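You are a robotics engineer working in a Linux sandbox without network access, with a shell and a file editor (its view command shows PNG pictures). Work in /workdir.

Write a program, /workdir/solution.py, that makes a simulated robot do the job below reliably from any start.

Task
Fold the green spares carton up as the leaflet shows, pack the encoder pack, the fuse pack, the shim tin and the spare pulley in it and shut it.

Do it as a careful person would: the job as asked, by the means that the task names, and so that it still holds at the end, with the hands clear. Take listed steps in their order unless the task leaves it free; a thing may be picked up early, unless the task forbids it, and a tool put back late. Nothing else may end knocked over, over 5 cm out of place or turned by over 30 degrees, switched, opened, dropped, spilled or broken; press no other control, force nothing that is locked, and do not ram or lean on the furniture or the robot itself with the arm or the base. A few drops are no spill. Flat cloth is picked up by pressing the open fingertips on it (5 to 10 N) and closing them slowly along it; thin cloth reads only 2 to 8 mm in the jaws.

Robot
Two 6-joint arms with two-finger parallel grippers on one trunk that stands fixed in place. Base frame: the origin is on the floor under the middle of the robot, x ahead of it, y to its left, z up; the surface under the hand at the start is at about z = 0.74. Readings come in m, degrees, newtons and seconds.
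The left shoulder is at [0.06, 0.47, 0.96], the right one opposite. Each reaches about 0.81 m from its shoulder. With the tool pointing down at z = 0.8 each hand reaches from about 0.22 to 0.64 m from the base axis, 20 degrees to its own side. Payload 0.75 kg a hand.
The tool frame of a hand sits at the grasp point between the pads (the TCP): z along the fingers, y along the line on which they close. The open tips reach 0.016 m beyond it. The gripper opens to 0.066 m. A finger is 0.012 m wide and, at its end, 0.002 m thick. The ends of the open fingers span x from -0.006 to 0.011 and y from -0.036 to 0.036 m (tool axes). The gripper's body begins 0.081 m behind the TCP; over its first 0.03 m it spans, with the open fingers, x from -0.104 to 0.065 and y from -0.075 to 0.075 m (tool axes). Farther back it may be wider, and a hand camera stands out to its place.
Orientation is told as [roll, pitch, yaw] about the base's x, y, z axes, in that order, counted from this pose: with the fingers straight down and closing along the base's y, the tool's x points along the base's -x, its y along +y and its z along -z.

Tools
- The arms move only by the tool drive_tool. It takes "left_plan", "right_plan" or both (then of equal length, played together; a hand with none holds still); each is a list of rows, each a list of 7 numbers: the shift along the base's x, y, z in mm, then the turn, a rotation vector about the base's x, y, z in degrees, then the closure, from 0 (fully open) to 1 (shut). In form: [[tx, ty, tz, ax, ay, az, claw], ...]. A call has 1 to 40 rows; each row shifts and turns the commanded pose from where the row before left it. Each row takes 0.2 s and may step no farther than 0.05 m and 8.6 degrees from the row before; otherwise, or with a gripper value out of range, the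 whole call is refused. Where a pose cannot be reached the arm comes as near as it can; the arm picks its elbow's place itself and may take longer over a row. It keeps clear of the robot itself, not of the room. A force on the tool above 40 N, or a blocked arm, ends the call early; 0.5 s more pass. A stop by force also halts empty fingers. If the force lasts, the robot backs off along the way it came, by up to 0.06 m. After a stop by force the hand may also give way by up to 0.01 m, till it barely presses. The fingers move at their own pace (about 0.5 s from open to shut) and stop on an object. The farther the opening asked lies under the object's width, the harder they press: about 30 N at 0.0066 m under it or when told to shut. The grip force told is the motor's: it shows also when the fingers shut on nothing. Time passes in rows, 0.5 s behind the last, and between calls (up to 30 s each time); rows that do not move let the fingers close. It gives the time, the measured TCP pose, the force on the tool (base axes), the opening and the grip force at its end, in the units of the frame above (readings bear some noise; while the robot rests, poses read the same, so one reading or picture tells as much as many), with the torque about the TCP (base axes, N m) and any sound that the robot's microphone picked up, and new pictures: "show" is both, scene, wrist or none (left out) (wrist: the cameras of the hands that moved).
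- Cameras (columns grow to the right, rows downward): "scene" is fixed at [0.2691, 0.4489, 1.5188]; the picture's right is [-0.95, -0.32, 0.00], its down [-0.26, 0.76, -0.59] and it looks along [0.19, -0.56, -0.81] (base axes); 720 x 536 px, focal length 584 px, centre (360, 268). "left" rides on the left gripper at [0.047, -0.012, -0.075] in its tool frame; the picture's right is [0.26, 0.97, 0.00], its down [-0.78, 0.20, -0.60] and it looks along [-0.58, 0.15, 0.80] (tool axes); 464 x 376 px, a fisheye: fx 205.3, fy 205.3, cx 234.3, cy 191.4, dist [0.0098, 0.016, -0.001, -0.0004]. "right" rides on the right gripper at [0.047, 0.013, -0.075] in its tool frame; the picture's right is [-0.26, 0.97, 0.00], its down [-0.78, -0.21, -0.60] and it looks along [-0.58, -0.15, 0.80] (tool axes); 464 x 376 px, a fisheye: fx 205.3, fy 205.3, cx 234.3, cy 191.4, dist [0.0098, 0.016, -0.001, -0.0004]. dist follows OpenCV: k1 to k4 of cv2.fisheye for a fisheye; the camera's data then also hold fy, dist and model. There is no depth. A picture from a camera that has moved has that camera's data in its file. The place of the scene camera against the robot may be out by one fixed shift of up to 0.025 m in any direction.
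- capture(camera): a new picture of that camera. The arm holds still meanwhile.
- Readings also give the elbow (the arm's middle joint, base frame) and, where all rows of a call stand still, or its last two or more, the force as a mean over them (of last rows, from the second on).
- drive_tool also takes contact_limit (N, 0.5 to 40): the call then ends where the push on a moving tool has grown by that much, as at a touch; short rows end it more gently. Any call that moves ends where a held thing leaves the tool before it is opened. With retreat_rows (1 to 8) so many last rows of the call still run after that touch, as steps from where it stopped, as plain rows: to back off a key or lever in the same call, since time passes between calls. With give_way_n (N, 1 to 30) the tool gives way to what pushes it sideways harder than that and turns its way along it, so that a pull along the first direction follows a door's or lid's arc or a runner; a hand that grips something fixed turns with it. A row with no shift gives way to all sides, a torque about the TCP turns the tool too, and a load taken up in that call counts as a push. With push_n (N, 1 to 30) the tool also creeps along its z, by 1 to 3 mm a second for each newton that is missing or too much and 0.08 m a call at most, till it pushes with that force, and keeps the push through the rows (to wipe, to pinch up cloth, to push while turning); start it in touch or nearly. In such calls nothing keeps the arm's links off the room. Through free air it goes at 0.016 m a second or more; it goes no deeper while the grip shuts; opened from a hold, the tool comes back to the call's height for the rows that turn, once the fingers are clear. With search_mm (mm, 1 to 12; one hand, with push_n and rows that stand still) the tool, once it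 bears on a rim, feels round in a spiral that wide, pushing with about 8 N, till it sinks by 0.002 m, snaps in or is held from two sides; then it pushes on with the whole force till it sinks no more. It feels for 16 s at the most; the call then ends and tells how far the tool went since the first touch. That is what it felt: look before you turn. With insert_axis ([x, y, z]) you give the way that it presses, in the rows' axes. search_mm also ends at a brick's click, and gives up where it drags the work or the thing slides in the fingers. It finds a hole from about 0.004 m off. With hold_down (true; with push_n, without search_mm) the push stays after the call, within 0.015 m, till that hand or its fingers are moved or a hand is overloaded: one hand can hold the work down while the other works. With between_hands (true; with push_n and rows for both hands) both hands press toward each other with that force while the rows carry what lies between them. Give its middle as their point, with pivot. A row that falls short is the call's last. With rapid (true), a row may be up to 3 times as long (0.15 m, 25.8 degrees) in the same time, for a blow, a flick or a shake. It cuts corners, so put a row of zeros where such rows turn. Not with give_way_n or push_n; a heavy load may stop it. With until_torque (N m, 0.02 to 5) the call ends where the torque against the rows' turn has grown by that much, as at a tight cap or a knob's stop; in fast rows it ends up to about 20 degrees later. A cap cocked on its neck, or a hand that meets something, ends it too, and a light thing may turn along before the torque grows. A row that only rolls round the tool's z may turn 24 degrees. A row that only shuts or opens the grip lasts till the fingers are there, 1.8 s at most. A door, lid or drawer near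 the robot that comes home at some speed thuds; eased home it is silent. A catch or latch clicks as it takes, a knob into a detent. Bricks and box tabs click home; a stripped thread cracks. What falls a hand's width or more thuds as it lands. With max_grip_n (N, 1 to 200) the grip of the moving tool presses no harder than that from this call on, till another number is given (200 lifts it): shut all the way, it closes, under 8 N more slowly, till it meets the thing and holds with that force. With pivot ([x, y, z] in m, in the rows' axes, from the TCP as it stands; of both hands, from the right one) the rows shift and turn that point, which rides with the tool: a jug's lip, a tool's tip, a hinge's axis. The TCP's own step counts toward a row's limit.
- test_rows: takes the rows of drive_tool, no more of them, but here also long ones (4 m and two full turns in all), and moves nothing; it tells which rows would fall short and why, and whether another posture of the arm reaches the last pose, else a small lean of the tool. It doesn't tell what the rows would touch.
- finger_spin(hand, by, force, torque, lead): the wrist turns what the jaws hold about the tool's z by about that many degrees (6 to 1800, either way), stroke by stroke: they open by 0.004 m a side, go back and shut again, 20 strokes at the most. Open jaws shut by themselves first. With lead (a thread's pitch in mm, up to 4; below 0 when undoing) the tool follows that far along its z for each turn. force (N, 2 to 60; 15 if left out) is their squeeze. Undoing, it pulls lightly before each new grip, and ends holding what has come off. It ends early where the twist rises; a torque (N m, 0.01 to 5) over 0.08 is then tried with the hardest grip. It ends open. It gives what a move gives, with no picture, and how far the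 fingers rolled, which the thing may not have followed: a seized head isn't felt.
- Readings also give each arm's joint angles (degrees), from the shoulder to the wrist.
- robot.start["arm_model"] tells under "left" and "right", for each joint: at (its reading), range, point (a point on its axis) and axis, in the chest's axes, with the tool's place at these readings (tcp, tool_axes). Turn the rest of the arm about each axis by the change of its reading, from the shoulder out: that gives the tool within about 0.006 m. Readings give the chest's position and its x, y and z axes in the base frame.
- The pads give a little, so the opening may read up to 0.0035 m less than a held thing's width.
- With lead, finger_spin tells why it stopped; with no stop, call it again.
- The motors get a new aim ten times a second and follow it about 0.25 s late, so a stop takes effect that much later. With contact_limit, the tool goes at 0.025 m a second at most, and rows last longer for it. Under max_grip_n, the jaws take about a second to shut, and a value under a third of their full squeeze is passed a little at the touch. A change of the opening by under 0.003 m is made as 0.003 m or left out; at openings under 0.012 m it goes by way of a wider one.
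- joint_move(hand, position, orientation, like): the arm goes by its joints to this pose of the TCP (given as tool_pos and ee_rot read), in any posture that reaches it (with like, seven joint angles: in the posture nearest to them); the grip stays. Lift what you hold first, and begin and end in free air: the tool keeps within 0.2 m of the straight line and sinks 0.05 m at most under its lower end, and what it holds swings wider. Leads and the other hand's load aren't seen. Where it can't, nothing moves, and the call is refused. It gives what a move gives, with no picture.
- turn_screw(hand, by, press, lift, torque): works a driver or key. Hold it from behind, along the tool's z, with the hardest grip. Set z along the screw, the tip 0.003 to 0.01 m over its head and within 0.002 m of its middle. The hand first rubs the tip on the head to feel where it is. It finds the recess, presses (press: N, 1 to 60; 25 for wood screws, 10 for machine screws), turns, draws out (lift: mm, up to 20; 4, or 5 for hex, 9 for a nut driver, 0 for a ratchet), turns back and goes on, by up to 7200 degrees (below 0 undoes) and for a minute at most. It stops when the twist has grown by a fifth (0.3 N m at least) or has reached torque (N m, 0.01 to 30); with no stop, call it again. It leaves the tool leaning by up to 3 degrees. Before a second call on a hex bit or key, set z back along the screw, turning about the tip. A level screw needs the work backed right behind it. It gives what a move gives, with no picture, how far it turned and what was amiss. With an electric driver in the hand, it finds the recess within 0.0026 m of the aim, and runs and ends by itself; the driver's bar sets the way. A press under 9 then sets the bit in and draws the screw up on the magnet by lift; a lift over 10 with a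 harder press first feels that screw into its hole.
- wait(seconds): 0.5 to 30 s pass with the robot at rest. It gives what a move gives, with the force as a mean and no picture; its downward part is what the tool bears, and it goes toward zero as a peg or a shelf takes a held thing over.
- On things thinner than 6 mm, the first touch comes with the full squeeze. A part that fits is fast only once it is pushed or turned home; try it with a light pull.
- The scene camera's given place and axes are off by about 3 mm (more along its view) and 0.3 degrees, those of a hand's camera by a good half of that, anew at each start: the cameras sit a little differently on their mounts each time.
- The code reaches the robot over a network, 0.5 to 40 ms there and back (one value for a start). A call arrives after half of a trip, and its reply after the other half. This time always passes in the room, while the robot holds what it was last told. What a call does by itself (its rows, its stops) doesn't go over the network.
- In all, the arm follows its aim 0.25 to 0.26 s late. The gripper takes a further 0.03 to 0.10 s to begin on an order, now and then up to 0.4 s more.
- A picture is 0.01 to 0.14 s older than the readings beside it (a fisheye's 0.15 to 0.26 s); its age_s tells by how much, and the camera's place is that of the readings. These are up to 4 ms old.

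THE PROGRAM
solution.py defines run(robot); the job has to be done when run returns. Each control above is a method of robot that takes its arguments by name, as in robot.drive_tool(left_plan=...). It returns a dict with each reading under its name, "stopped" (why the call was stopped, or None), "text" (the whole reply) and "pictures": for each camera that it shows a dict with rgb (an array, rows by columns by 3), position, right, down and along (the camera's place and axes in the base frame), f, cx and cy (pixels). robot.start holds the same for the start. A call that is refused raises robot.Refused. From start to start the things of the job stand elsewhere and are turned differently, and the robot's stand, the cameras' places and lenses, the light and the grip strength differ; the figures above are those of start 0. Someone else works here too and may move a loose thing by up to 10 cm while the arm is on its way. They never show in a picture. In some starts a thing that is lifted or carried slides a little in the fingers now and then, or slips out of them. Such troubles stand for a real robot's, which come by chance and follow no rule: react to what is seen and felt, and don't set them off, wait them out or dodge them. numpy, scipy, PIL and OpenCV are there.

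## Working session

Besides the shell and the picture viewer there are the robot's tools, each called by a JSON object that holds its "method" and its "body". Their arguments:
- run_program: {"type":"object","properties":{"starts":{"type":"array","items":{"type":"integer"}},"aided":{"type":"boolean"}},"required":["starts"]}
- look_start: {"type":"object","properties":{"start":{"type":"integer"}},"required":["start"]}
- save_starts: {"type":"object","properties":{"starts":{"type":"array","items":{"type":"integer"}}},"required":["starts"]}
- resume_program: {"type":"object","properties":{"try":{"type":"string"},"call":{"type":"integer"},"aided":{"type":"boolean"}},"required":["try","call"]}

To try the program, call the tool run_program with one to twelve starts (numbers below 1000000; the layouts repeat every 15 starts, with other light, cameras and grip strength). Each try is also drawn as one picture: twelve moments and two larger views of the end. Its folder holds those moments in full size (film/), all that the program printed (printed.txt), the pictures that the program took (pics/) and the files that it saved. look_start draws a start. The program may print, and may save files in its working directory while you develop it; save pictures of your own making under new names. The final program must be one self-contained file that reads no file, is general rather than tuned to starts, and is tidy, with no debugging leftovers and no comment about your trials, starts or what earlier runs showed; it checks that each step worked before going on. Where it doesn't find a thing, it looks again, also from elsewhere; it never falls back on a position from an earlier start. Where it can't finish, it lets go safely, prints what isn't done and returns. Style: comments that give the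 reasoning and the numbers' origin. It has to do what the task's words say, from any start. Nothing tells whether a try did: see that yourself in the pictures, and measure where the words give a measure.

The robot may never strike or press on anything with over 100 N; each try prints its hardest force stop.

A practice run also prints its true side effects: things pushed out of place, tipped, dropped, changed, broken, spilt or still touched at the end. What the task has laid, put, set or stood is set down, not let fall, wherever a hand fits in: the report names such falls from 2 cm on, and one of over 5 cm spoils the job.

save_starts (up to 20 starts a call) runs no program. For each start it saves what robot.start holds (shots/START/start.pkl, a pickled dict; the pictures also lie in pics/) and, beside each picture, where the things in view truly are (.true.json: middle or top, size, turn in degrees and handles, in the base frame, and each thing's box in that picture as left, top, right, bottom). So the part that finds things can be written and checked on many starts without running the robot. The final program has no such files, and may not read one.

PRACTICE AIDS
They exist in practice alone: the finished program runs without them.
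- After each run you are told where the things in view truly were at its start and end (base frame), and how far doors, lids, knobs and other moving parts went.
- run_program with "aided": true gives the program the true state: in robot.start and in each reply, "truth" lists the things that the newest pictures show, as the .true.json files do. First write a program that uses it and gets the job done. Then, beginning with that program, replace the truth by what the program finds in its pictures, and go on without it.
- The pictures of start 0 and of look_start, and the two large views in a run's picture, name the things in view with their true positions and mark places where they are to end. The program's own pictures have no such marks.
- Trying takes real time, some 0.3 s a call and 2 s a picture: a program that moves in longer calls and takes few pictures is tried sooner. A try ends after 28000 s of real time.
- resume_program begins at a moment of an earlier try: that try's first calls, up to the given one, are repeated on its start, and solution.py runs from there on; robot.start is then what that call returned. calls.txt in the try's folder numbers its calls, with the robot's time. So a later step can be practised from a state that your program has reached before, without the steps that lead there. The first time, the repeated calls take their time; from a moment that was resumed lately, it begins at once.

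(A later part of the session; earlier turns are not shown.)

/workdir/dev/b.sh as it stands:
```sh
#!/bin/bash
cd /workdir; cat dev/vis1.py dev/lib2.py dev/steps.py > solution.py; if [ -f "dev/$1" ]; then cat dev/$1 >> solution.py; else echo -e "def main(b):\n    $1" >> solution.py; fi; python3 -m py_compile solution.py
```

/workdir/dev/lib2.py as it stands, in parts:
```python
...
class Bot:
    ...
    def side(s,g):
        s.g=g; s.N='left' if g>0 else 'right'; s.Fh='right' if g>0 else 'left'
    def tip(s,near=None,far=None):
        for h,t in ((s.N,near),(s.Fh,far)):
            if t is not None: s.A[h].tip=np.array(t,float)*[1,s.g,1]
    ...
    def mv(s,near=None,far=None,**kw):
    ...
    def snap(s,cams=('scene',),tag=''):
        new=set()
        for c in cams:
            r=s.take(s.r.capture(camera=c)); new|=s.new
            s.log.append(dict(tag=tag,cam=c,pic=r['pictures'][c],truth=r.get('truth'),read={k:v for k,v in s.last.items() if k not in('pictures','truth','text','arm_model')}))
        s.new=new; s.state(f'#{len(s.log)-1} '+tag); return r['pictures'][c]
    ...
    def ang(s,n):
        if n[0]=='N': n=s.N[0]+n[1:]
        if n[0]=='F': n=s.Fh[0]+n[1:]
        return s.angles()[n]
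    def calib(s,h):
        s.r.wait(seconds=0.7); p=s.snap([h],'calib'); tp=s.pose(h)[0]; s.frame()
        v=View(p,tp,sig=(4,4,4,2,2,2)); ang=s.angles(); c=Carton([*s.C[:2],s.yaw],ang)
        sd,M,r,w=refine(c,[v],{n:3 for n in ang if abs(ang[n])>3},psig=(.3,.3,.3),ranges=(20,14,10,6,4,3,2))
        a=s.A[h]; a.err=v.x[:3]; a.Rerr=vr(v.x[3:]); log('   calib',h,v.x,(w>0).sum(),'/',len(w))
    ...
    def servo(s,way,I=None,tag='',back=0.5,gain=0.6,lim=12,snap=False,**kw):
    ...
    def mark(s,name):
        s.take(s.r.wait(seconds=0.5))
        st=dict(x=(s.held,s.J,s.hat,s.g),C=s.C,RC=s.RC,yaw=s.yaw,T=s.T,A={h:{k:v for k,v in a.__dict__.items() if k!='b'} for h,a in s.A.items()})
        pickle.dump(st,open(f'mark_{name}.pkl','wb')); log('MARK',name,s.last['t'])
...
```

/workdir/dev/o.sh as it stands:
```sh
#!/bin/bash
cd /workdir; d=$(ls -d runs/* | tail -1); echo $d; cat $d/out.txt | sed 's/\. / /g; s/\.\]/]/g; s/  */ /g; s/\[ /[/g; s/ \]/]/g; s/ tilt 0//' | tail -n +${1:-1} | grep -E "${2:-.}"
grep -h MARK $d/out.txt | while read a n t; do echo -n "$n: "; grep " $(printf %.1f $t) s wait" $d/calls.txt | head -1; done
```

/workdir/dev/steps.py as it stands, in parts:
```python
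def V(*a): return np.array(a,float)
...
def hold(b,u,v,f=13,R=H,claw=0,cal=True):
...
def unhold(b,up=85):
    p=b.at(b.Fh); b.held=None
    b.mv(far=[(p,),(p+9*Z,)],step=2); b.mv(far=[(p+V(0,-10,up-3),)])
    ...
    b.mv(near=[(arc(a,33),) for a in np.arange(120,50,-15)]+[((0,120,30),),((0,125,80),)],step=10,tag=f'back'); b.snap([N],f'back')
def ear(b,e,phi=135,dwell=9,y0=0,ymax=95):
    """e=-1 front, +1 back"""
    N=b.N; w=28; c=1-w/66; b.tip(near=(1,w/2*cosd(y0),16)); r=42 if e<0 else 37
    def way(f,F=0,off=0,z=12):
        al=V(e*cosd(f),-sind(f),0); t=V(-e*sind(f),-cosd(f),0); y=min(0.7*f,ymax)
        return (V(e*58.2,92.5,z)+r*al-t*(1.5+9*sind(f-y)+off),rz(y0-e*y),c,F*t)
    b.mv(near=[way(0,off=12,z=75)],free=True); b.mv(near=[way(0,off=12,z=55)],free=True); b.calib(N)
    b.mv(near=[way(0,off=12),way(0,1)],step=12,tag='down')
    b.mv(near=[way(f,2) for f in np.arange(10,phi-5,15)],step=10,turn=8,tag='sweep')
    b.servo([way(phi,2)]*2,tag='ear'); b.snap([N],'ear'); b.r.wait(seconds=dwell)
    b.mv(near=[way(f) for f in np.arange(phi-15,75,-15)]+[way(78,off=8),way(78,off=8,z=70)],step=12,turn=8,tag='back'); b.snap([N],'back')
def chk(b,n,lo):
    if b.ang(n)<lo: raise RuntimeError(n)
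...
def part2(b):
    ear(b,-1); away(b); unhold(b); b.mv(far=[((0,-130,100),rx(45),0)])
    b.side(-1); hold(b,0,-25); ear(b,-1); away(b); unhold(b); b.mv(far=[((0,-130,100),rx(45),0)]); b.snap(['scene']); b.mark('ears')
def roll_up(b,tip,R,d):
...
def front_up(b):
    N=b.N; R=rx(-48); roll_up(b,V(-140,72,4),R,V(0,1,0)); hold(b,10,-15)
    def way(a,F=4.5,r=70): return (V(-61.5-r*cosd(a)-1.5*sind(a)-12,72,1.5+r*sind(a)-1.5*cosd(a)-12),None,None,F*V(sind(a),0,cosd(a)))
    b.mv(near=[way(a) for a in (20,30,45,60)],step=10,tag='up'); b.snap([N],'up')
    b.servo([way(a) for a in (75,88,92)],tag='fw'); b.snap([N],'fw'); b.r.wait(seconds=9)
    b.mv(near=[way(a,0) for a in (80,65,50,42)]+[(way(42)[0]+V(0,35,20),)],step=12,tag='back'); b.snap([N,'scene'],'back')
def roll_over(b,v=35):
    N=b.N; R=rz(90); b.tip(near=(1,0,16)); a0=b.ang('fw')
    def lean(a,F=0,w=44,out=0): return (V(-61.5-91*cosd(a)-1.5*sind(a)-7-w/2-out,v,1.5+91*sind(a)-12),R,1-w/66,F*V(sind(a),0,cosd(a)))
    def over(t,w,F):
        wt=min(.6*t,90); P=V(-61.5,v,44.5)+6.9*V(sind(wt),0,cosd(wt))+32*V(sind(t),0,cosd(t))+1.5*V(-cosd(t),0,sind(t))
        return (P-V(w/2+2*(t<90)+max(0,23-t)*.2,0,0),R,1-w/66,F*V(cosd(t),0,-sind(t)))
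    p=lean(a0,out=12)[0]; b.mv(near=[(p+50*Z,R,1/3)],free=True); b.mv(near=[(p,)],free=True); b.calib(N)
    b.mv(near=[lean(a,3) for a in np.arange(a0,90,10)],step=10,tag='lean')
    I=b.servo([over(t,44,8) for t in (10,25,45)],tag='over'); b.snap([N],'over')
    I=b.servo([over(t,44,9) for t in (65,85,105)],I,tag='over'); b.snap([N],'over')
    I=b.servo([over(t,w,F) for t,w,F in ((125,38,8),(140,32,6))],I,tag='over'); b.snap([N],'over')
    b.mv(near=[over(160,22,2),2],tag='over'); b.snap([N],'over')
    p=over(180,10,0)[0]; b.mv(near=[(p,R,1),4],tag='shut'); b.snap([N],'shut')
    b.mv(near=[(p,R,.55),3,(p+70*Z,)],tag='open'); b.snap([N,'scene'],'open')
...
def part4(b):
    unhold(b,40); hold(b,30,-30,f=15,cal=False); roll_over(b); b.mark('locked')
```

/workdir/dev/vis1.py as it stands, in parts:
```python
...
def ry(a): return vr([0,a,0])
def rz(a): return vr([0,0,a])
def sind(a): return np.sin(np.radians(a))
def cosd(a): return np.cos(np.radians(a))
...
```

```bash
cd /workdir && dev/o.sh 5
```

```text
runs/027_start13
[211.1] pinch R p[-37.2 -98.5 22.6] e[-2.2 -2 -2.4] F[0 -1 5] w2
[212.3] lift R p[-31.6 -99 47.7] e[-1.1 -2.5 -4.4] F[-0 -0 -5] w2
 >> #2 lift c [2 -0 23] 0 tilt 7 lfe=81 ls=78 rfe=81 rs=72 bw=2 rbe=-1
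[213.8] under L p[-136.1 71.9 4.7] e[3.9 -0.1 0.7] F[-3 5 4] w66
[216.8] free R p[-37 -110.3 75.6] e[-2 -2.2 -4.2] F[4 5 -5] w33
 >> #3 free c [1 -2 8] 0 tilt 2 lfe=81 ls=78 rfe=81 rs=77 bw=0 rbe=-1
 >> #4 calib c [1.9 -3 8] 0 tilt 2 lfe=81 ls=78 lbe=-1 rfe=81 rs=77 bw=0 rbe=-1
 calib right [-1 1.4 -8.2 -2.5 0.6 0.7] 141 / 154
[226.3] hold R p[10.2 -20 -0.7] e[0.2 -5 -0.9] F[-5 -7 21] w65
[228.3] up L p[-100.2 73 51.3] e[9.6 1 2] F[-4 0 -4] w66
 >> #5 up c [0 0 1] 1 lfe=81 ls=78 fw=61 wt=5 iw=4 lbe=-1 rfe=81 rs=77 rbe=-1
[229.1] fw0 I[0 0 0] L p[-80 74.8 60.2] e[13.1 2.8 3.5] F[-7 5 0] w66 R p[10.7 -19.7 -0.7] e[0.7 -4.7 -0.9] F[-1 -5 21] w65
!! near fw1 I[-3 1 -0] {'right carton': 6}
[229.8] fw1 I[-3 1 -0] L p[-74.7 74.1 61.2] e[2.7 2.1 1.8] F[-13 14 12] w66 R p[10.9 -20 -0.7] e[0.9 -5 -0.9] F[-5 -5 21] w65
!! near fw2 I[-2 -2 -3] {'right carton': 1}
[230.6] fw2 I[-2 -2 -3] L p[-73.6 73.3 61.1] e[-1 1.3 1.6] F[-18 18 15] w66 R p[11.9 -20.5 -0.7] e[1.9 -5.5 -0.9] F[-1 -6 21] w65
 >> #6 fw c [1 -1 1] 0 lfe=88 ls=77 fw=85 wt=2 lbe=-1 rfe=88 rs=77 rbe=-1
!! near back {'right carton': 1}
[242.9] back L p[-121.9 105.2 56.3] e[4.6 -1.8 1.1] F[4 -5 -7] w66
 >> #8 back c [3 -2.1 1] 0 lfe=81 ls=77 fw=49 wt=1 lbe=-1 rfe=81 rs=77 rbe=-1
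MARK front 244.0
[252.5] hold R p[30.3 -31.2 -0.4] e[0.3 -1.2 -1.1] F[0 -1 19] w65
 >> #9 calib c [2.9 -3.1 1] 0 lfe=81 ls=77 fw=48 wt=1 rfe=81 rs=77 rbe=-1
 calib left [0.2 0.6 0.9 0.7 -0.8 -0.7] 40 / 40
[261.5] lean L p[-87.9 37.1 82.6] e[6.7 2.1 2.1] F[-6 9 3] w44
[262.4] over0 I[0 0 0] L p[-78.4 39.2 83] e[4.9 4.2 -0.2] F[-14 12 4] w42 R p[27.7 -28.4 -0.4] e[-2.3 1.6 -1.2] F[2 -0 15] w66
!! near over1 I[-0 -1 -0] {'right carton': 3}
[263.4] over1 I[-0 -1 -0] L p[-73.1 37.5 81.1] e[-1.6 2.5 0.3] F[-18 16 9] w42 R p[30 -31.4 -0.1] e[-0 -1.4 -0.9] F[4 0 17] w65
!! near over2 I[1 -4 -2] {'right carton': 1}
[264.1] over2 I[1 -4 -2] L p[-67.6 34.8 80.3] e[-6.8 -0.2 5.9] F[-21 22 21] w41 R p[33.4 -34.5 -0.3] e[3.4 -4.5 -1] F[6 -3 18] w64
 >> #10 over c [5.9 -4.1 1] -2 lfe=92 ls=76 fw=91 wt=11 iw=10 rfe=92 rs=76 rbe=-1
!! near over0 I[5 -8 -7] {'right carton': 1}
[265.1] over0 I[5 -8 -7] L p[-58.9 31.1 68.3] e[-6.1 -3.9 3.5] F[-20 22 24] w42 R p[34.8 -34.9 0.4] e[4.8 -4.9 -0.4] F[10 -3 16] w63
!! near over1 I[5 -7 -8] {'right carton': 2}
[266.0] over1 I[5 -7 -8] L p[-58.7 29.9 69.2] e[0 0 0] F[4 -7 6] w44 R p[35.9 -36 1.1] e[0 0 0] F[-4 -2 1] w66 stopped in row 1 (left hand): the force on the tool passed its limit at 42 N (the readings are from after the 
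FAIL stopped in row 1 (left hand): the force on the tool passed its limit at 42 N (the readings are from after the stop); the commanded pose is now the measured one
front: 140 244.0 s wait
```

```bash
cd /workdir && python3 - <<'E'
s=open('dev/steps.py').read()
s=s.replace("hold(b,10,-15)\n    def way(a,F=4.5","hold(b,32,-15,f=15)\n    def way(a,F=4.5")
s=s.replace("hold(b,30,-30,f=15,cal=False)","hold(b,65,-25,f=15)").replace("def roll_over(b,v=35)","def roll_over(b,v=25)")
s=s.replace("b.mv(near=[(p+50*Z,R,1/3)],free=True); b.mv(near=[(p,)],free=True); b.calib(N)","b.mv(near=[(p+V(40,0,60),R,1/3)],free=True); b.calib(N); b.mv(near=[(p+50*Z,),(p,)],free=True)")
open('dev/steps.py','w').write(s)
E
dev/b.sh "b.load('025','ears'); part3(b)"
```

```text
(no output)
```

{"method": "resume_program", "body": {"try": "025_start13", "call": 108, "aided": true}}

```text
start 13: the program ran to its end; ended at 269 s after 55 calls; force stops 1, the hardest at 54 N; side effects: kit box inner is still touched; kit box back is still touched; picture: runs/028_start13/film.png
truly, at the start (base frame, m): green spares carton middle [0.401, -0.005, 0.741], turned -90.0 degrees; encoder pack middle [0.282, 0.165, 0.749], turned -58.0 degrees; green spares carton inside top [0.403, -0.005, 0.743], turned -90.0 degrees; fuse pack middle [0.343, -0.231, 0.749], turned -85.0 degrees; shim tin middle [0.512, -0.162, 0.749], turned 178.0 degrees; spare pulley middle [0.508, 0.212, 0.748], turned -80.0 degrees; green spares carton left front ear middle [0.315, 0.108, 0.741], turned to -0.0 degrees (shut 90.0, open 0.0); green spares carton left side middle [0.4, 0.109, 0.741], turned to 0.0 degrees (shut 90.0, open 0.0); green spares carton front wall middle [0.318, -0.005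, 0.741], turned to -0.0 degrees (shut 90.0, open 0.0); green spares carton wall top middle [0.293, -0.005, 0.741], turned to -0.0 degrees (shut 90.0, open 0.0); green spares carton inner wall middle [0.269, -0.005, 0.741], turned to 0.0 degrees (shut 90.0, open 0.0); green spares carton left back ear middle [0.483, 0.109, 0.741], turned to 0.0 degrees (shut 90.0, open 0.0); green spares carton right front ear middle [0.316, -0.118, 0.741], turned to -0.0 degrees (shut 90.0, open 0.0); green spares carton right side middle [0.402, -0.118, 0.741], turned to 0.0 degrees (shut 90.0, open 0.0); yellow tray middle [0.405, 0.32, 0.752], turned -180.0 degrees; green spares carton back wall middle [0.484, -0.004, 0.741], turned to -0.0 degrees (shut 90.0, open 0.0)
truly, at the end (base frame, m): green spares carton middle [0.403, -0.017, 0.741], turned -87.0 degrees; encoder pack middle [0.282, 0.165, 0.749], turned -58.0 degrees; green spares carton inside top [0.405, -0.017, 0.743], turned -87.0 degrees; fuse pack middle [0.343, -0.231, 0.749], turned -85.0 degrees; shim tin middle [0.512, -0.162, 0.749], turned 178.0 degrees; spare pulley middle [0.508, 0.212, 0.748], turned -80.0 degrees; green spares carton wall top middle [0.352, -0.02, 0.785], turned to 56.4 degrees (shut 90.0, open 0.0); green spares carton inner wall middle [0.376, -0.018, 0.791], turned to 12.2 degrees (shut 90.0, open 0.0); green spares carton back wall middle [0.486, -0.012, 0.741], turned to -0.0 degrees (shut 90.0, open 0.0); green spares carton front wall middle [0.346, -0.02, 0.763], turned to 99.9 degrees (shut 90.0, open 0.0); green spares carton right back ear middle [0.491, -0.11, 0.762], turned to -1.0 degrees (shut 90.0, open 0.0); green spares carton left front ear middle [0.361, 0.061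, 0.767], turned to 137.3 degrees (shut 90.0, open 0.0); green spares carton right side middle [0.409, -0.115, 0.762], turned to 72.8 degrees (shut 90.0, open 0.0); green spares carton left side middle [0.398, 0.081, 0.762], turned to 72.9 degrees (shut 90.0, open 0.0); green spares carton lid middle [0.564, -0.008, 0.742], turned to 0.0 degrees (shut 90.0, open 0.0); green spares carton right front ear middle [0.37, -0.099, 0.767], turned to 137.4 degrees (shut 90.0, open 0.0)
truly, parts that move: green spares carton left front ear turns from 90 (shut) to 0 (open) degrees: -0 at the start, -0 to 137.3 on the way, 137.3 at the end; green spares carton left side turns from 90 (shut) to 0 (open) degrees: 0 at the start, 0 to 78.4 on the way, 72.9 at the end; green spares carton front wall turns from 90 (shut) to 0 (open) degrees: -0 at the start, -0 to 101 on the way, 99.9 at the end; green spares carton wall top turns from 90 (shut) to 0 (open) degrees: -0 at the start, -0 to 56.4 on the way, 56.4 at the end; green spares carton inner wall turns from 90 (shut) to 0 (open) degrees: 0 at the start, 0 to 13.3 on the way, 12.2 at the end; green spares carton left back ear turns from 90 (shut) to 0 (open) degrees: 0 at the start, -1.4 to 0 on the way, -1.4 at the end; green spares carton right front ear turns from 90 (shut) to 0 (open) degrees: -0 at the start, -0 to 137.8 on the way, 137.4 at the end; green spares carton right side turns from 90 (shut) to 0 (open) degrees: 0 at the start, 0 to 78 on the way, 72.8 at the end
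```

```bash
cd /workdir && dev/o.sh 13
```

```text
runs/028_start13
[226.3] hold R p[31.6 -18.5 0.1] e[-0.4 -3.5 -0.5] F[-4 -5 22] w66
[228.3] up L p[-99.2 73.5 50.4] e[10.6 1.5 1.1] F[-3 -0 -7] w66
 >> #5 up c [0 0 2] 1 lfe=82 ls=78 fw=62 wt=4 iw=3 rfe=81 rs=78 rbe=-1
[229.1] fw0 I[0 0 0] L p[-80.4 74.6 59.1] e[12.7 2.6 2.3] F[-6 4 -1] w66 R p[32.4 -18.2 0.1] e[0.4 -3.2 -0.5] F[2 -2 24] w66
[230.0] fw1 I[-3 2 1] L p[-70.3 73.7 60.4] e[7.1 1.7 1] F[-7 7 5] w66 R p[32.4 -18.4 0.2] e[0.4 -3.4 -0.4] F[-7 -5 21] w66
[230.8] fw2 I[-5 3 2] L p[-68.5 73.3 60.1] e[4.1 1.3 0.6] F[-8 7 4] w66 R p[32.5 -18.4 0.1] e[0.5 -3.4 -0.5] F[1 2 22] w66
 >> #6 fw c [1 -0 1] 1 lfe=91 ls=77 fw=91 wt=4 iw=3 rfe=91 rs=77 rbe=-1
!! near back {'right carton': 10}
[243.1] back L p[-120.8 104.9 57.3] e[5.7 -2.1 2.1] F[4 -6 -6] w66
 >> #8 back c [1 -0 1] 1 lfe=81 ls=77 fw=52 wt=1 iw=2 rfe=81 rs=77 rbe=-1
MARK front 244.2
 >> #9 calib c [-0 -2 2] 1 lfe=81 fw=52 wt=1 iw=1 rfe=81 rs=77 rbe=-1 rlw=0
 calib right [-1.4 -0.8 -3.1 -1.5 3 -0] 145 / 160
[254.1] hold R p[65 -26.1 6.1] e[0 -1.1 -0] F[6 5 9] w66
 >> #10 calib c [0 0 2] 0 lfe=81 fw=52 wt=1 iw=1 rfe=81 rs=77 rbe=-1 rlw=0
 calib left [0.4 1.3 0 1.2 -1.2 0.1] 129 / 134
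[263.2] lean L p[-98.8 28.5 80.8] e[6.5 3.5 1.3] F[-6 9 1] w44
[264.1] over0 I[0 0 0] L p[-67.5 32.4 83.5] e[15.8 7.4 0.4] F[-9 9 1] w44 R p[63.1 -26.9 6] e[-1.9 -1.9 -0.1] F[4 1 12] w66
[264.9] over1 I[-2 -1 0] L p[-63.9 32.2 78.1] e[7.6 7.2 -2.7] F[-10 11 3] w43 R p[63.1 -27 5.9] e[-1.9 -2 -0.2] F[2 -1 11] w66
[265.6] over2 I[-2 -2 0] L p[-59.9 29.2 71.4] e[0.9 4.2 -2.9] F[-9 11 5] w44 R p[63.2 -26.7 6.2] e[-1.8 -1.7 0.1] F[-1 -5 10] w66
 >> #11 over c [-1 1 1] -1 lfe=129 ls=71 fw=100 wt=21 iw=12 rfe=138 rs=74 rbe=-1
[266.4] over0 I[-2 -4 1] L p[-52.5 27.6 60.9] e[0.3 2.6 -3.9] F[-7 11 6] w44 R p[63.4 -26.3 6.4] e[-1.6 -1.3 0.3] F[-3 -6 11] w66
[267.1] over1 I[-2 -4 2] L p[-49.4 25.7 56.3] e[-1 0.7 3.2] F[-6 15 15] w44 R p[64.9 -25.3 6.9] e[-0.1 -0.3 0.8] F[1 -1 7] w66
[267.9] over2 I[-0 -6 -0] L p[-48 22.3 55.3] e[-1.9 -2.7 14.5] F[-7 21 27] w44 R p[66.3 -26.2 6.5] e[1.3 -1.2 0.3] F[-3 -4 6] w66
 >> #12 over c [0.9 -3 1] 1 lfe=136 ls=72 fw=101 wt=53 iw=13 rfe=137 rs=72 rbe=-1
[269.0] over0 I[2 -9 -7] L p[-45.2 20 54.8] e[0 0 0] F[-3 3 3] w38 R p[67 -26.6 6.6] e[0 0 0] F[0 -1 2] w66 stopped in row 2 (left hand): the force on the tool passed its limit at 54 N (the readings are from after the 
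FAIL stopped in row 2 (left hand): the force on the tool passed its limit at 54 N (the readings are from after the stop); the commanded pose is now the measured one
front: 140 244.2 s wait
```

```bash
cd /workdir
python3 - <<'E'
s=open('dev/steps.py').read()
a=s.index('def roll_over'); 
s=s[:a]+'''def dirn(a): return V(-cosd(a),0,sind(a))
def chain(a,wt,t,r,v): return V(-61.5,v,1.5)+43*dirn(a)+6.9*dirn(a+wt)+r*dirn(a+t)
def crease_top(b,v=15):
    N=b.N; R=rz(90); b.tip(near=(1,0,16)); a0=b.ang('fw'); top=chain(a0,0,0,41,v)
    b.mv(near=[(top+V(50,0,70),R,.3)],free=True); b.calib(N); b.mv(near=[(top+V(5,0,25),),(top+V(5,0,-14),)],free=True)
    b.mv(near=[(chain(a,0,0,41,v)+V(20,0,-16),R,.3,-3*dirn(a-90)) for a in (65,75)],step=12,tag='lean')
    b.mv(near=[(chain(78,0,0,11,v)+V(-1,0,0),R,.5),(None,R,1),3],step=12,tag='fork'); b.snap([N],'fork')
    def way(a,L,F): t=90+L-a; return (chain(a,.4*t,t,11,v),ry(L+min(8,t/3))@R,1,F*dirn(a-90))
    b.mv(near=[way(*x) for x in ((65,0,3),(50,0,6),(35,5,7),(20,12,8),(8,20,8),(3,25,8))],step=10,tag='crease'); b.snap([N],'crease'); b.r.wait(seconds=9)
    b.mv(near=[way(*x) for x in ((10,20,4),(25,15,0),(40,15,-2))],step=10,tag='up')
    p=way(40,15,0)[0]; b.mv(near=[(p,None,1/3),3,(p+60*dirn(105),)],tag='open'); b.snap([N],'open')
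def roll_over(b,v=15):
    N=b.N; R=rz(90); b.tip(near=(1,0,16)); a0,w0,t0=b.ang('fw'),b.ang('wt'),b.ang('wt')+b.ang('iw')
    def over(a,t,w,F,off=0):
        wt=w0+(90-w0)*min(1,(t-t0)/(150-t0)); n=dirn(a+t-90); s=a+t-90
        return (chain(a,wt,t,31,v)+(1.5+off)*n-V(w/2+2*(s<90)+max(0,23-s)*.2,0,0),R,1-w/66,-F*n)
    p=over(a0,t0,44,0,10)[0]; b.mv(near=[(p+V(30,0,50),R,1/3)],free=True); b.calib(N); b.mv(near=[(p+35*Z,),(p,)],free=True)
    K=[(a0+(87-a0)*k,t0+(100-t0)*k,44,2+7*k) for k in np.linspace(0,1,8)]
    b.mv(near=[over(*k) for k in K[:4]],step=10,tag='lean'); b.snap([N],'over')
    I=b.servo([over(*k) for k in K[4:6]],tag='over'); b.snap([N],'over')
    I=b.servo([over(*k) for k in K[6:]],I,tag='over'); b.snap([N],'over')
    I=b.servo([over(88,t,w,F) for t,w,F in ((112,42,9),(125,38,8),(140,32,6))],I,tag='over'); b.snap([N],'over')
    b.mv(near=[over(90,160,22,2),2],tag='over'); b.snap([N],'over')
    p=over(90,180,10,0)[0]; b.mv(near=[(p,R,1),4],tag='shut'); b.snap([N],'shut')
    b.mv(near=[(p,R,.55),3,(p+70*Z,)],tag='open'); b.snap([N,'scene'],'open')
def part3(b):
    b.side(1); front_up(b); b.mark('front'); chk(b,'fw',45); part4(b)
def part4(b):
    unhold(b,40); hold(b,65,-25,f=15); crease_top(b); b.mark('creased'); chk(b,'iw',15); roll_over(b); b.mark('locked')
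'''
open('dev/steps.py','w').write(s)
E
dev/b.sh "b.load('028','front'); part4(b)"
```

```text
(no output)
```

{"method": "resume_program", "body": {"try": "028_start13", "call": 140, "aided": true}}

```text
start 13: the program ran to its end; ended at 300 s after 47 calls; force stops 1, the hardest at 46 N; side effects: kit box inner is still touched; kit box back is still touched; picture: runs/029_start13/film.png
truly, at the start (base frame, m): green spares carton middle [0.401, -0.005, 0.741], turned -90.0 degrees; encoder pack middle [0.282, 0.165, 0.749], turned -58.0 degrees; green spares carton inside top [0.403, -0.005, 0.743], turned -90.0 degrees; fuse pack middle [0.343, -0.231, 0.749], turned -85.0 degrees; shim tin middle [0.512, -0.162, 0.749], turned 178.0 degrees; spare pulley middle [0.508, 0.212, 0.748], turned -80.0 degrees; green spares carton left front ear middle [0.315, 0.108, 0.741], turned to -0.0 degrees (shut 90.0, open 0.0); green spares carton left side middle [0.4, 0.109, 0.741], turned to 0.0 degrees (shut 90.0, open 0.0); green spares carton front wall middle [0.318, -0.005, 0.741], turned to -0.0 degrees (shut 90.0, open 0.0); green spares carton wall top middle [0.293, -0.005, 0.741], turned to -0.0 degrees (shut 90.0, open 0.0); green spares carton inner wall middle [0.269, -0.005, 0.741], turned to 0.0 degrees (shut 90.0, open 0.0); green spares carton left back ear middle [0.483, 0.109, 0.741], turned to 0.0 degrees (shut 90.0, open 0.0); green spares carton right front ear middle [0.316, -0.118, 0.741], turned to -0.0 degrees (shut 90.0, open 0.0); green spares carton right side middle [0.402, -0.118, 0.741], turned to 0.0 degrees (shut 90.0, open 0.0); yellow tray middle [0.405, 0.32, 0.752], turned -180.0 degrees; green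 spares carton back wall middle [0.484, -0.004, 0.741], turned to -0.0 degrees (shut 90.0, open 0.0)
truly, at the end (base frame, m): green spares carton middle [0.409, -0.016, 0.741], turned -87.0 degrees; encoder pack middle [0.282, 0.165, 0.749], turned -58.0 degrees; green spares carton inside top [0.411, -0.016, 0.743], turned -87.0 degrees; fuse pack middle [0.343, -0.231, 0.749], turned -85.0 degrees; shim tin middle [0.512, -0.162, 0.749], turned 178.0 degrees; spare pulley middle [0.508, 0.212, 0.748], turned -80.0 degrees; green spares carton wall top middle [0.345, -0.02, 0.788], turned to 4.6 degrees (shut 90.0, open 0.0); green spares carton inner wall middle [0.365, -0.019, 0.785], turned to 106.9 degrees (shut 90.0, open 0.0); green spares carton front wall middle [0.346, -0.02, 0.763], turned to 86.7 degrees (shut 90.0, open 0.0); green spares carton back wall middle [0.492, -0.012, 0.741], turned to -0.0 degrees (shut 90.0, open 0.0); green spares carton left front ear middle [0.347, 0.048, 0.767], turned to 88.9 degrees (shut 90.0, open 0.0); green spares carton right back ear middle [0.497, -0.106, 0.763], turned to -1.0 degrees (shut 90.0, open 0.0); green spares carton right side middle [0.415, -0.11, 0.763], turned to 82.5 degrees (shut 90.0, open 0.0); green spares carton right front ear middle [0.354, -0.087, 0.766], turned to 89.0 degrees (shut 90.0, open 0.0); green spares carton left side middle [0.404, 0.078, 0.763], turned to 81.7 degrees (shut 90.0, open 0.0); green spares carton lid middle [0.57, -0.007, 0.742], turned to 0.0 degrees (shut 90.0, open 0.0)
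truly, parts that move: green spares carton left front ear turns from 90 (shut) to 0 (open) degrees: -0 at the start, -0 to 120.2 on the way, 88.9 at the end; green spares carton left side turns from 90 (shut) to 0 (open) degrees: 0 at the start, 0 to 85.2 on the way, 81.7 at the end; green spares carton front wall turns from 90 (shut) to 0 (open) degrees: -0 at the start, -0 to 92.5 on the way, 86.7 at the end; green spares carton wall top turns from 90 (shut) to 0 (open) degrees: -0 at the start, -0 to 9.6 on the way, 4.6 at the end; green spares carton inner wall turns from 90 (shut) to 0 (open) degrees: 0 at the start, 0 to 119.3 on the way, 106.9 at the end; green spares carton left back ear turns from 90 (shut) to 0 (open) degrees: 0 at the start, -1.4 to 0 on the way, -1.4 at the end; green spares carton right front ear turns from 90 (shut) to 0 (open) degrees: -0 at the start, -0 to 118.8 on the way, 89 at the end; green spares carton right side turns from 90 (shut) to 0 (open) degrees: 0 at the start, 0 to 85 on the way, 82.5 at the end
```

```bash
cd /workdir && dev/o.sh 3
```

```text
runs/029_start13
[254.1] hold R p[65.2 -25.8 5.5] e[0.2 -0.8 -0.1] F[1 2 10] w66
 >> #1 calib c [1 1 2] 0 lfe=81 wt=1 iw=1 lbe=-1 rfe=81 rs=77 rbe=-1 rlw=0
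 calib left [1 2.1 -0.7 1 -1.4 0.4] 195 / 199
[262.7] lean L p[-56.6 19.8 73.9] e[8.5 4.8 0.6] F[-8 11 1] w46
[264.8] fork L p[-77.1 15.1 58.7] e[-2 0.1 -2.4] F[3 -7 0] w2
 >> #2 fork c [-1 0 2] 0 lfe=84 fw=71 wt=8 iw=10 rfe=84 rs=76 rbe=-1 rlw=0
!! near crease {'hands': 4}
[267.7] crease L p[-107.4 15.2 13] e[-2.9 0.2 -5.8] F[-8 8 7] w2
 >> #3 crease c [-1 1 1] -1 lfe=81 wt=10 iw=112 rfe=81 rs=76 rbe=-1 rlw=0
[278.8] up L p[-99 15.8 41.1] e[-4.6 0.8 -5] F[-8 8 0] w2
[280.8] open L p[-76.9 15 100.4] e[1.9 -0 -3.6] F[-7 10 -2] w44
 >> #4 open c [-1 1 2] -1 lfe=81 fw=24 wt=1 iw=67 rfe=81 rs=76 rbe=-1 rlw=0
MARK creased 281.9
 >> #5 calib c [-1 1 2] -1 lfe=81 fw=24 wt=1 iw=67 rfe=81 rs=76 rbe=-1 rlw=0
 calib left [0.4 1.6 0.2 0.9 -1.3 -0.4] 30 / 32
[287.9] lean L p[-86.5 20.9 62.6] e[8.8 5.9 -2.3] F[-7 10 1] w43
 >> #6 over c [0 0 2] 0 lfe=81 fw=59 wt=4 iw=87 rfe=81 rs=76 rbe=-1 rlw=0
[288.7] over0 I[0 0 0] L p[-76.8 21.7 59.8] e[6.3 6.7 -4] F[-8 11 2] w43 R p[64.2 -27 5.6] e[-0.8 -2 0.1] F[-0 -3 15] w66
[289.5] over1 I[-0 -1 1] L p[-67.8 21.1 57] e[4 6.1 -3.5] F[-9 14 4] w43 R p[64.3 -26.9 5.6] e[-0.7 -1.9 0.1] F[0 -3 14] w66
 >> #7 over c [0 0 1] 0 lfe=92 ls=76 fw=73 wt=5 iw=94 rfe=91 rs=76 rbe=-1
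[290.4] over0 I[-0 -3 2] L p[-59.1 19.9 53.5] e[2.6 4.9 -1.5] F[-6 14 7] w44 R p[64.4 -26.7 5.8] e[-0.6 -1.7 0.3] F[-1 -4 12] w66
[291.1] over1 I[0 -5 1] L p[-50 16.5 48.1] e[1.1 1.5 0.1] F[-6 17 10] w44 R p[64.5 -26.1 6] e[-0.5 -1.1 0.5] F[-7 -7 12] w65
 >> #8 over c [0 0 1] 0 lfe=120 ls=84 fw=92 wt=5 iw=94 rfe=119 rs=84 rbe=-1
[291.9] over0 I[0 -6 1] L p[-48.8 13.5 47.4] e[0.6 -1.5 7.3] F[-6 19 20] w43 R p[65.1 -25.7 6.1] e[0.1 -0.7 0.6] F[-8 -9 11] w66
[293.2] over1 I[2 -8 -3] L p[-46.5 9.5 46.5] e[2.7 -5.5 14.3] F[4 4 26] w38 R p[66.6 -25.2 6] e[1.6 -0.2 0.5] F[-0 -4 10] w66
[294.0] over2 I[2 -8 -9] L p[-44.9 9.5 46.5] e[5.5 -5.5 22.5] F[-2 15 36] w35 R p[66.6 -25.1 5.7] e[1.6 -0.1 0.2] F[-2 -4 11] w66
 >> #9 over c [-0.1 -4 1] 2 lfe=120 ls=85 fw=92 wt=8 iw=94 rfe=118 rs=85 rbe=-1
[294.8] over L p[-47.8 7.5 45.8] e[0 0 0] F[1 -4 -0] w36 stopped in row 2 (left hand): the force on the tool passed its limit at 46 N (the readings are from after the 
 >> #10 over c [-0.1 -4 2] 2 lfe=89 ls=81 fw=87 wt=6 iw=102 rfe=89 rs=82 rbe=-1
[296.6] shut L p[-49.3 4.7 46.5] e[8.8 -10.3 33] F[-3 6 32] w13
 >> #11 shut c [6.9 -5.1 1] 2 lfe=90 ls=83 fw=91 wt=6 iw=119 rfe=90 rs=83 rbe=-1
[298.4] open L p[-49.3 4 47.1] e[8.8 -11 -36.4] F[3 -5 2] w30 left hand out of reach, approached as far as the arm can: row 1 (row 1: the arm can't take that pose from this
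 >> #13 open c [6.9 -5.1 1] 2 lfe=89 ls=82 fw=87 wt=5 iw=107 rfe=89 rs=83 rbe=-1
MARK locked 299.5
creased: 163 281.9 s wait
locked: 187 299.5 s wait
```

```bash
cd /workdir
python3 - <<'E'
s=open('dev/steps.py').read()
a=s.index('def crease_top'); e=s.index('def roll_over')
s=s[:a]+'''def crease_top(b,v=15):
    N=b.N; R=rz(90); b.tip(near=(1,0,16)); a0=b.ang('fw')
    def way(a,L,w,F,r=39,up=0):
        Q=ry(L)@R; return (V(-61.5,v,1.5+up)+r*dirn(a)+1.5*dirn(a+90)+w/2*Q[:,1],Q,1-w/66,F*dirn(a-90))
    b.mv(near=[(way(a0,0,48,0)[0]+V(50,0,95),R,1-48/66)],free=True); b.calib(N); b.mv(near=[way(a0,0,48,0,up=60),way(a0,0,48,0,up=12)],free=True)
    b.mv(near=[way(*x) for x in ((a0-4,0,46,0),(a0-6,0,34,2),(a0-8,0,24,5),(a0-10,0,14,7),(a0-12,0,8,8))]+[2],step=5,tag='fork'); b.snap([N],'fork')
    b.mv(near=[way(*x) for x in ((25,3,8,8,40),(12,12,8,8,40),(2,22,8,8,40),(0,28,8,9,40))],step=10,tag='crease'); b.snap([N],'crease'); b.r.wait(seconds=9)
    b.mv(near=[way(*x) for x in ((8,20,8,4,40),(25,12,8,0,40),(38,10,8,-2,40))],step=10,tag='up')
    p=way(38,10,8,0)[0]+5*Z; b.mv(near=[(p,None,1/3),3,(p+70*dirn(100),)],tag='open'); b.snap([N],'open')
'''+s[e:]
s=s.replace("def ear(b,e,phi=135","def ear(b,e,phi=104").replace("np.arange(phi-15,75,-15)]+[way(78,off=8),way(78,off=8,z=70)]","np.arange(phi-15,65,-15)]+[way(60,off=8),way(60,off=8,z=70)]")
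s=s.replace("hold(b,0,-25); ear","hold(b,10,-35); ear").replace("hold(b,32,-15,f=15)","hold(b,60,-25,f=15)").replace("unhold(b,40); hold(b,65,-25,f=15); crease_top(b); b.mark('creased'); chk(b,'iw',15)","crease_top(b); b.mark('creased'); chk(b,'wt',35)")
s=s.replace("wt=w0+(90-w0)*min(1,(t-t0)/(150-t0))","wt=min(t,95)")
s=s.replace("def way(a,F=4.5,r=70)","def way(a,F=4.5,r=72)").replace("b.servo([way(a) for a in (75,88,92)],tag='fw')","b.servo([way(a) for a in (75,86,88)],tag='fw')")
s=s.replace("    b.mv(near=[over(90,160,22,2),2]","    chk(b,'iw',25); b.mv(near=[over(90,160,22,2),2]")
open('dev/steps.py','w').write(s)
E
dev/b.sh "b.load('024','sides'); part2(b); part3(b)"
```

```text
(no output)
```

{"method": "resume_program", "body": {"try": "024_start13", "call": 67, "aided": true}}

```text
start 13: the program ran to its end; ended at 266 s after 86 calls; force stops 0; side effects: kit box is still touched; kit box back is still touched; picture: runs/030_start13/film.png
truly, at the start (base frame, m): green spares carton middle [0.401, -0.005, 0.741], turned -90.0 degrees; encoder pack middle [0.282, 0.165, 0.749], turned -58.0 degrees; green spares carton inside top [0.403, -0.005, 0.743], turned -90.0 degrees; fuse pack middle [0.343, -0.231, 0.749], turned -85.0 degrees; shim tin middle [0.512, -0.162, 0.749], turned 178.0 degrees; spare pulley middle [0.508, 0.212, 0.748], turned -80.0 degrees; green spares carton left front ear middle [0.315, 0.108, 0.741], turned to -0.0 degrees (shut 90.0, open 0.0); green spares carton left side middle [0.4, 0.109, 0.741], turned to 0.0 degrees (shut 90.0, open 0.0); green spares carton front wall middle [0.318, -0.005, 0.741], turned to -0.0 degrees (shut 90.0, open 0.0); green spares carton wall top middle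 [0.293, -0.005, 0.741], turned to -0.0 degrees (shut 90.0, open 0.0); green spares carton inner wall middle [0.269, -0.005, 0.741], turned to 0.0 degrees (shut 90.0, open 0.0); green spares carton left back ear middle [0.483, 0.109, 0.741], turned to 0.0 degrees (shut 90.0, open 0.0); green spares carton right front ear middle [0.316, -0.118, 0.741], turned to -0.0 degrees (shut 90.0, open 0.0); green spares carton right side middle [0.402, -0.118, 0.741], turned to 0.0 degrees (shut 90.0, open 0.0); yellow tray middle [0.405, 0.32, 0.752], turned -180.0 degrees; green spares carton back wall middle [0.484, -0.004, 0.741], turned to -0.0 degrees (shut 90.0, open 0.0)
truly, at the end (base frame, m): green spares carton middle [0.418, -0.01, 0.742], turned -89.0 degrees; encoder pack middle [0.282, 0.165, 0.749], turned -58.0 degrees; green spares carton inside top [0.419, -0.01, 0.743], turned -89.0 degrees; fuse pack middle [0.343, -0.231, 0.749], turned -85.0 degrees; shim tin middle [0.512, -0.162, 0.749], turned 178.0 degrees; spare pulley middle [0.508, 0.212, 0.748], turned -80.0 degrees; green spares carton back wall middle [0.501, -0.009, 0.741], turned to -0.0 degrees (shut 90.0, open 0.0); green spares carton right back ear middle [0.502, -0.108, 0.761], turned to -1.0 degrees (shut 90.0, open 0.0); green spares carton inner wall middle [0.307, -0.012, 0.782], turned to 56.3 degrees (shut 90.0, open 0.0); green spares carton right side middle [0.419, -0.109, 0.762], turned to 70.1 degrees (shut 90.0, open 0.0); green spares carton wall top middle [0.313, -0.012, 0.76], turned to 2.3 degrees (shut 90.0, open 0.0); green spares carton front wall middle [0.336, -0.011, 0.75], turned to 22.7 degrees (shut 90.0, open 0.0); green spares carton left front ear middle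 [0.346, 0.066, 0.77], turned to 63.1 degrees (shut 90.0, open 0.0); green spares carton lid middle [0.579, -0.008, 0.742], turned to 0.0 degrees (shut 90.0, open 0.0); green spares carton right front ear middle [0.349, -0.087, 0.77], turned to 65.5 degrees (shut 90.0, open 0.0); green spares carton right lid wing middle [0.583, -0.11, 0.742], turned to 0.1 degrees (shut 90.0, open 0.0)
truly, parts that move: green spares carton left front ear turns from 90 (shut) to 0 (open) degrees: -0 at the start, -1.4 to 108.2 on the way, 63.1 at the end; green spares carton left side turns from 90 (shut) to 0 (open) degrees: 0 at the start, 0 to 83.9 on the way, 68.8 at the end; green spares carton front wall turns from 90 (shut) to 0 (open) degrees: -0 at the start, -0.1 to 86.6 on the way, 22.7 at the end; green spares carton wall top turns from 90 (shut) to 0 (open) degrees: -0 at the start, -0 to 12.6 on the way, 2.3 at the end; green spares carton inner wall turns from 90 (shut) to 0 (open) degrees: 0 at the start, 0 to 97.1 on the way, 56.3 at the end; green spares carton left back ear turns from 90 (shut) to 0 (open) degrees: 0 at the start, -1.4 to 0 on the way, -1.4 at the end; green spares carton right front ear turns from 90 (shut) to 0 (open) degrees: -0 at the start, -1 to 114.9 on the way, 65.5 at the end; green spares carton right side turns from 90 (shut) to 0 (open) degrees: 0 at the start, 0 to 86.7 on the way, 70.1 at the end
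```

```bash
cd /workdir && dev/o.sh 1 '>>|stop|MARK|!!|FAIL|\] (fork|crease|over|shut|open)' | grep -v '> #.* calib' | sed 's/ [lr]be=-1//g'
```

```text
runs/030_start13
!! near sweep {'hands': -4}
!! near ear0 I[0 0 0] {'hands': -3}
!! near ear1 I[-0 -1 -0] {'hands': -2}
 >> #1 ear c [1 1 1] 0 lfe=108 ls=82 rfe=-1 rs=81
!! near back {'hands': -4}
 >> #2 back c [0 0 1] 0 lfe=63 ls=80 rfe=-1 rs=81
!! near sweep {'hands': 2}
!! near ear0 I[0 0 0] {'hands': 9}
!! near ear1 I[-0 -1 1] {'hands': 10}
 >> #5 ear c [0 0 1] 0 lfe=63 ls=80 rfe=114 rs=85
!! near back {'hands': -1}
 >> #6 back c [1 -1 1] 0 lfe=63 ls=80 rfe=66 rs=80
 >> #7 c [1 -1 2] 0 lfe=63 ls=80 rfe=66 rs=80 llw=1
MARK ears 196.6
 >> #10 lift c [0 1 24] 1 tilt 7 lfe=63 ls=80 rfe=66 rs=74 bw=2
 >> #11 free c [-1 -2 8] 0 tilt 3 lfe=63 ls=80 rfe=66 rs=77 bw=1
 >> #13 up c [-0 -1 2] 1 tilt 1 lfe=76 ls=69 fw=59 wt=4 iw=2 rs=70 bw=1
 >> #14 fw c [-0 -1 2] 1 lfe=88 ls=69 fw=85 wt=4 iw=2 rs=70
 >> #16 back c [-0 -1 1] 1 lfe=69 fw=48 wt=1 iw=1 rfe=70 rs=70
MARK front 240.1
[250.0] fork L p[-112.4 14.9 19.6] e[0 0 0] F[4 -7 3] w10 stopped in row 10 (left hand): the held thing left the tool; the commanded pose is now the measured one
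 >> #18 fork c [1 -0 1] 0 lfe=63 fw=17 wt=12 iw=48 rfe=66 rs=70
!! near crease {'hands': 5}
[252.1] crease L p[-111.4 12.4 8.7] e[-6.4 -2.6 3.8] F[-11 12 17] w7
 >> #19 crease c [1 -0 2] 0 lfe=63 wt=13 iw=95 rfe=66 rs=70
[265.2] open L p[-80.9 14 97] e[2.2 -1 -4.3] F[-0 -0 -5] w44
 >> #20 open c [14 -0.5 2] -1 lfe=63 fw=23 wt=2 iw=56 rfe=66 rs=70
MARK creased 266.2
FAIL wt
ears: 108 196.6 s wait
front: 140 240.1 s wait
creased: 153 266.2 s wait
```

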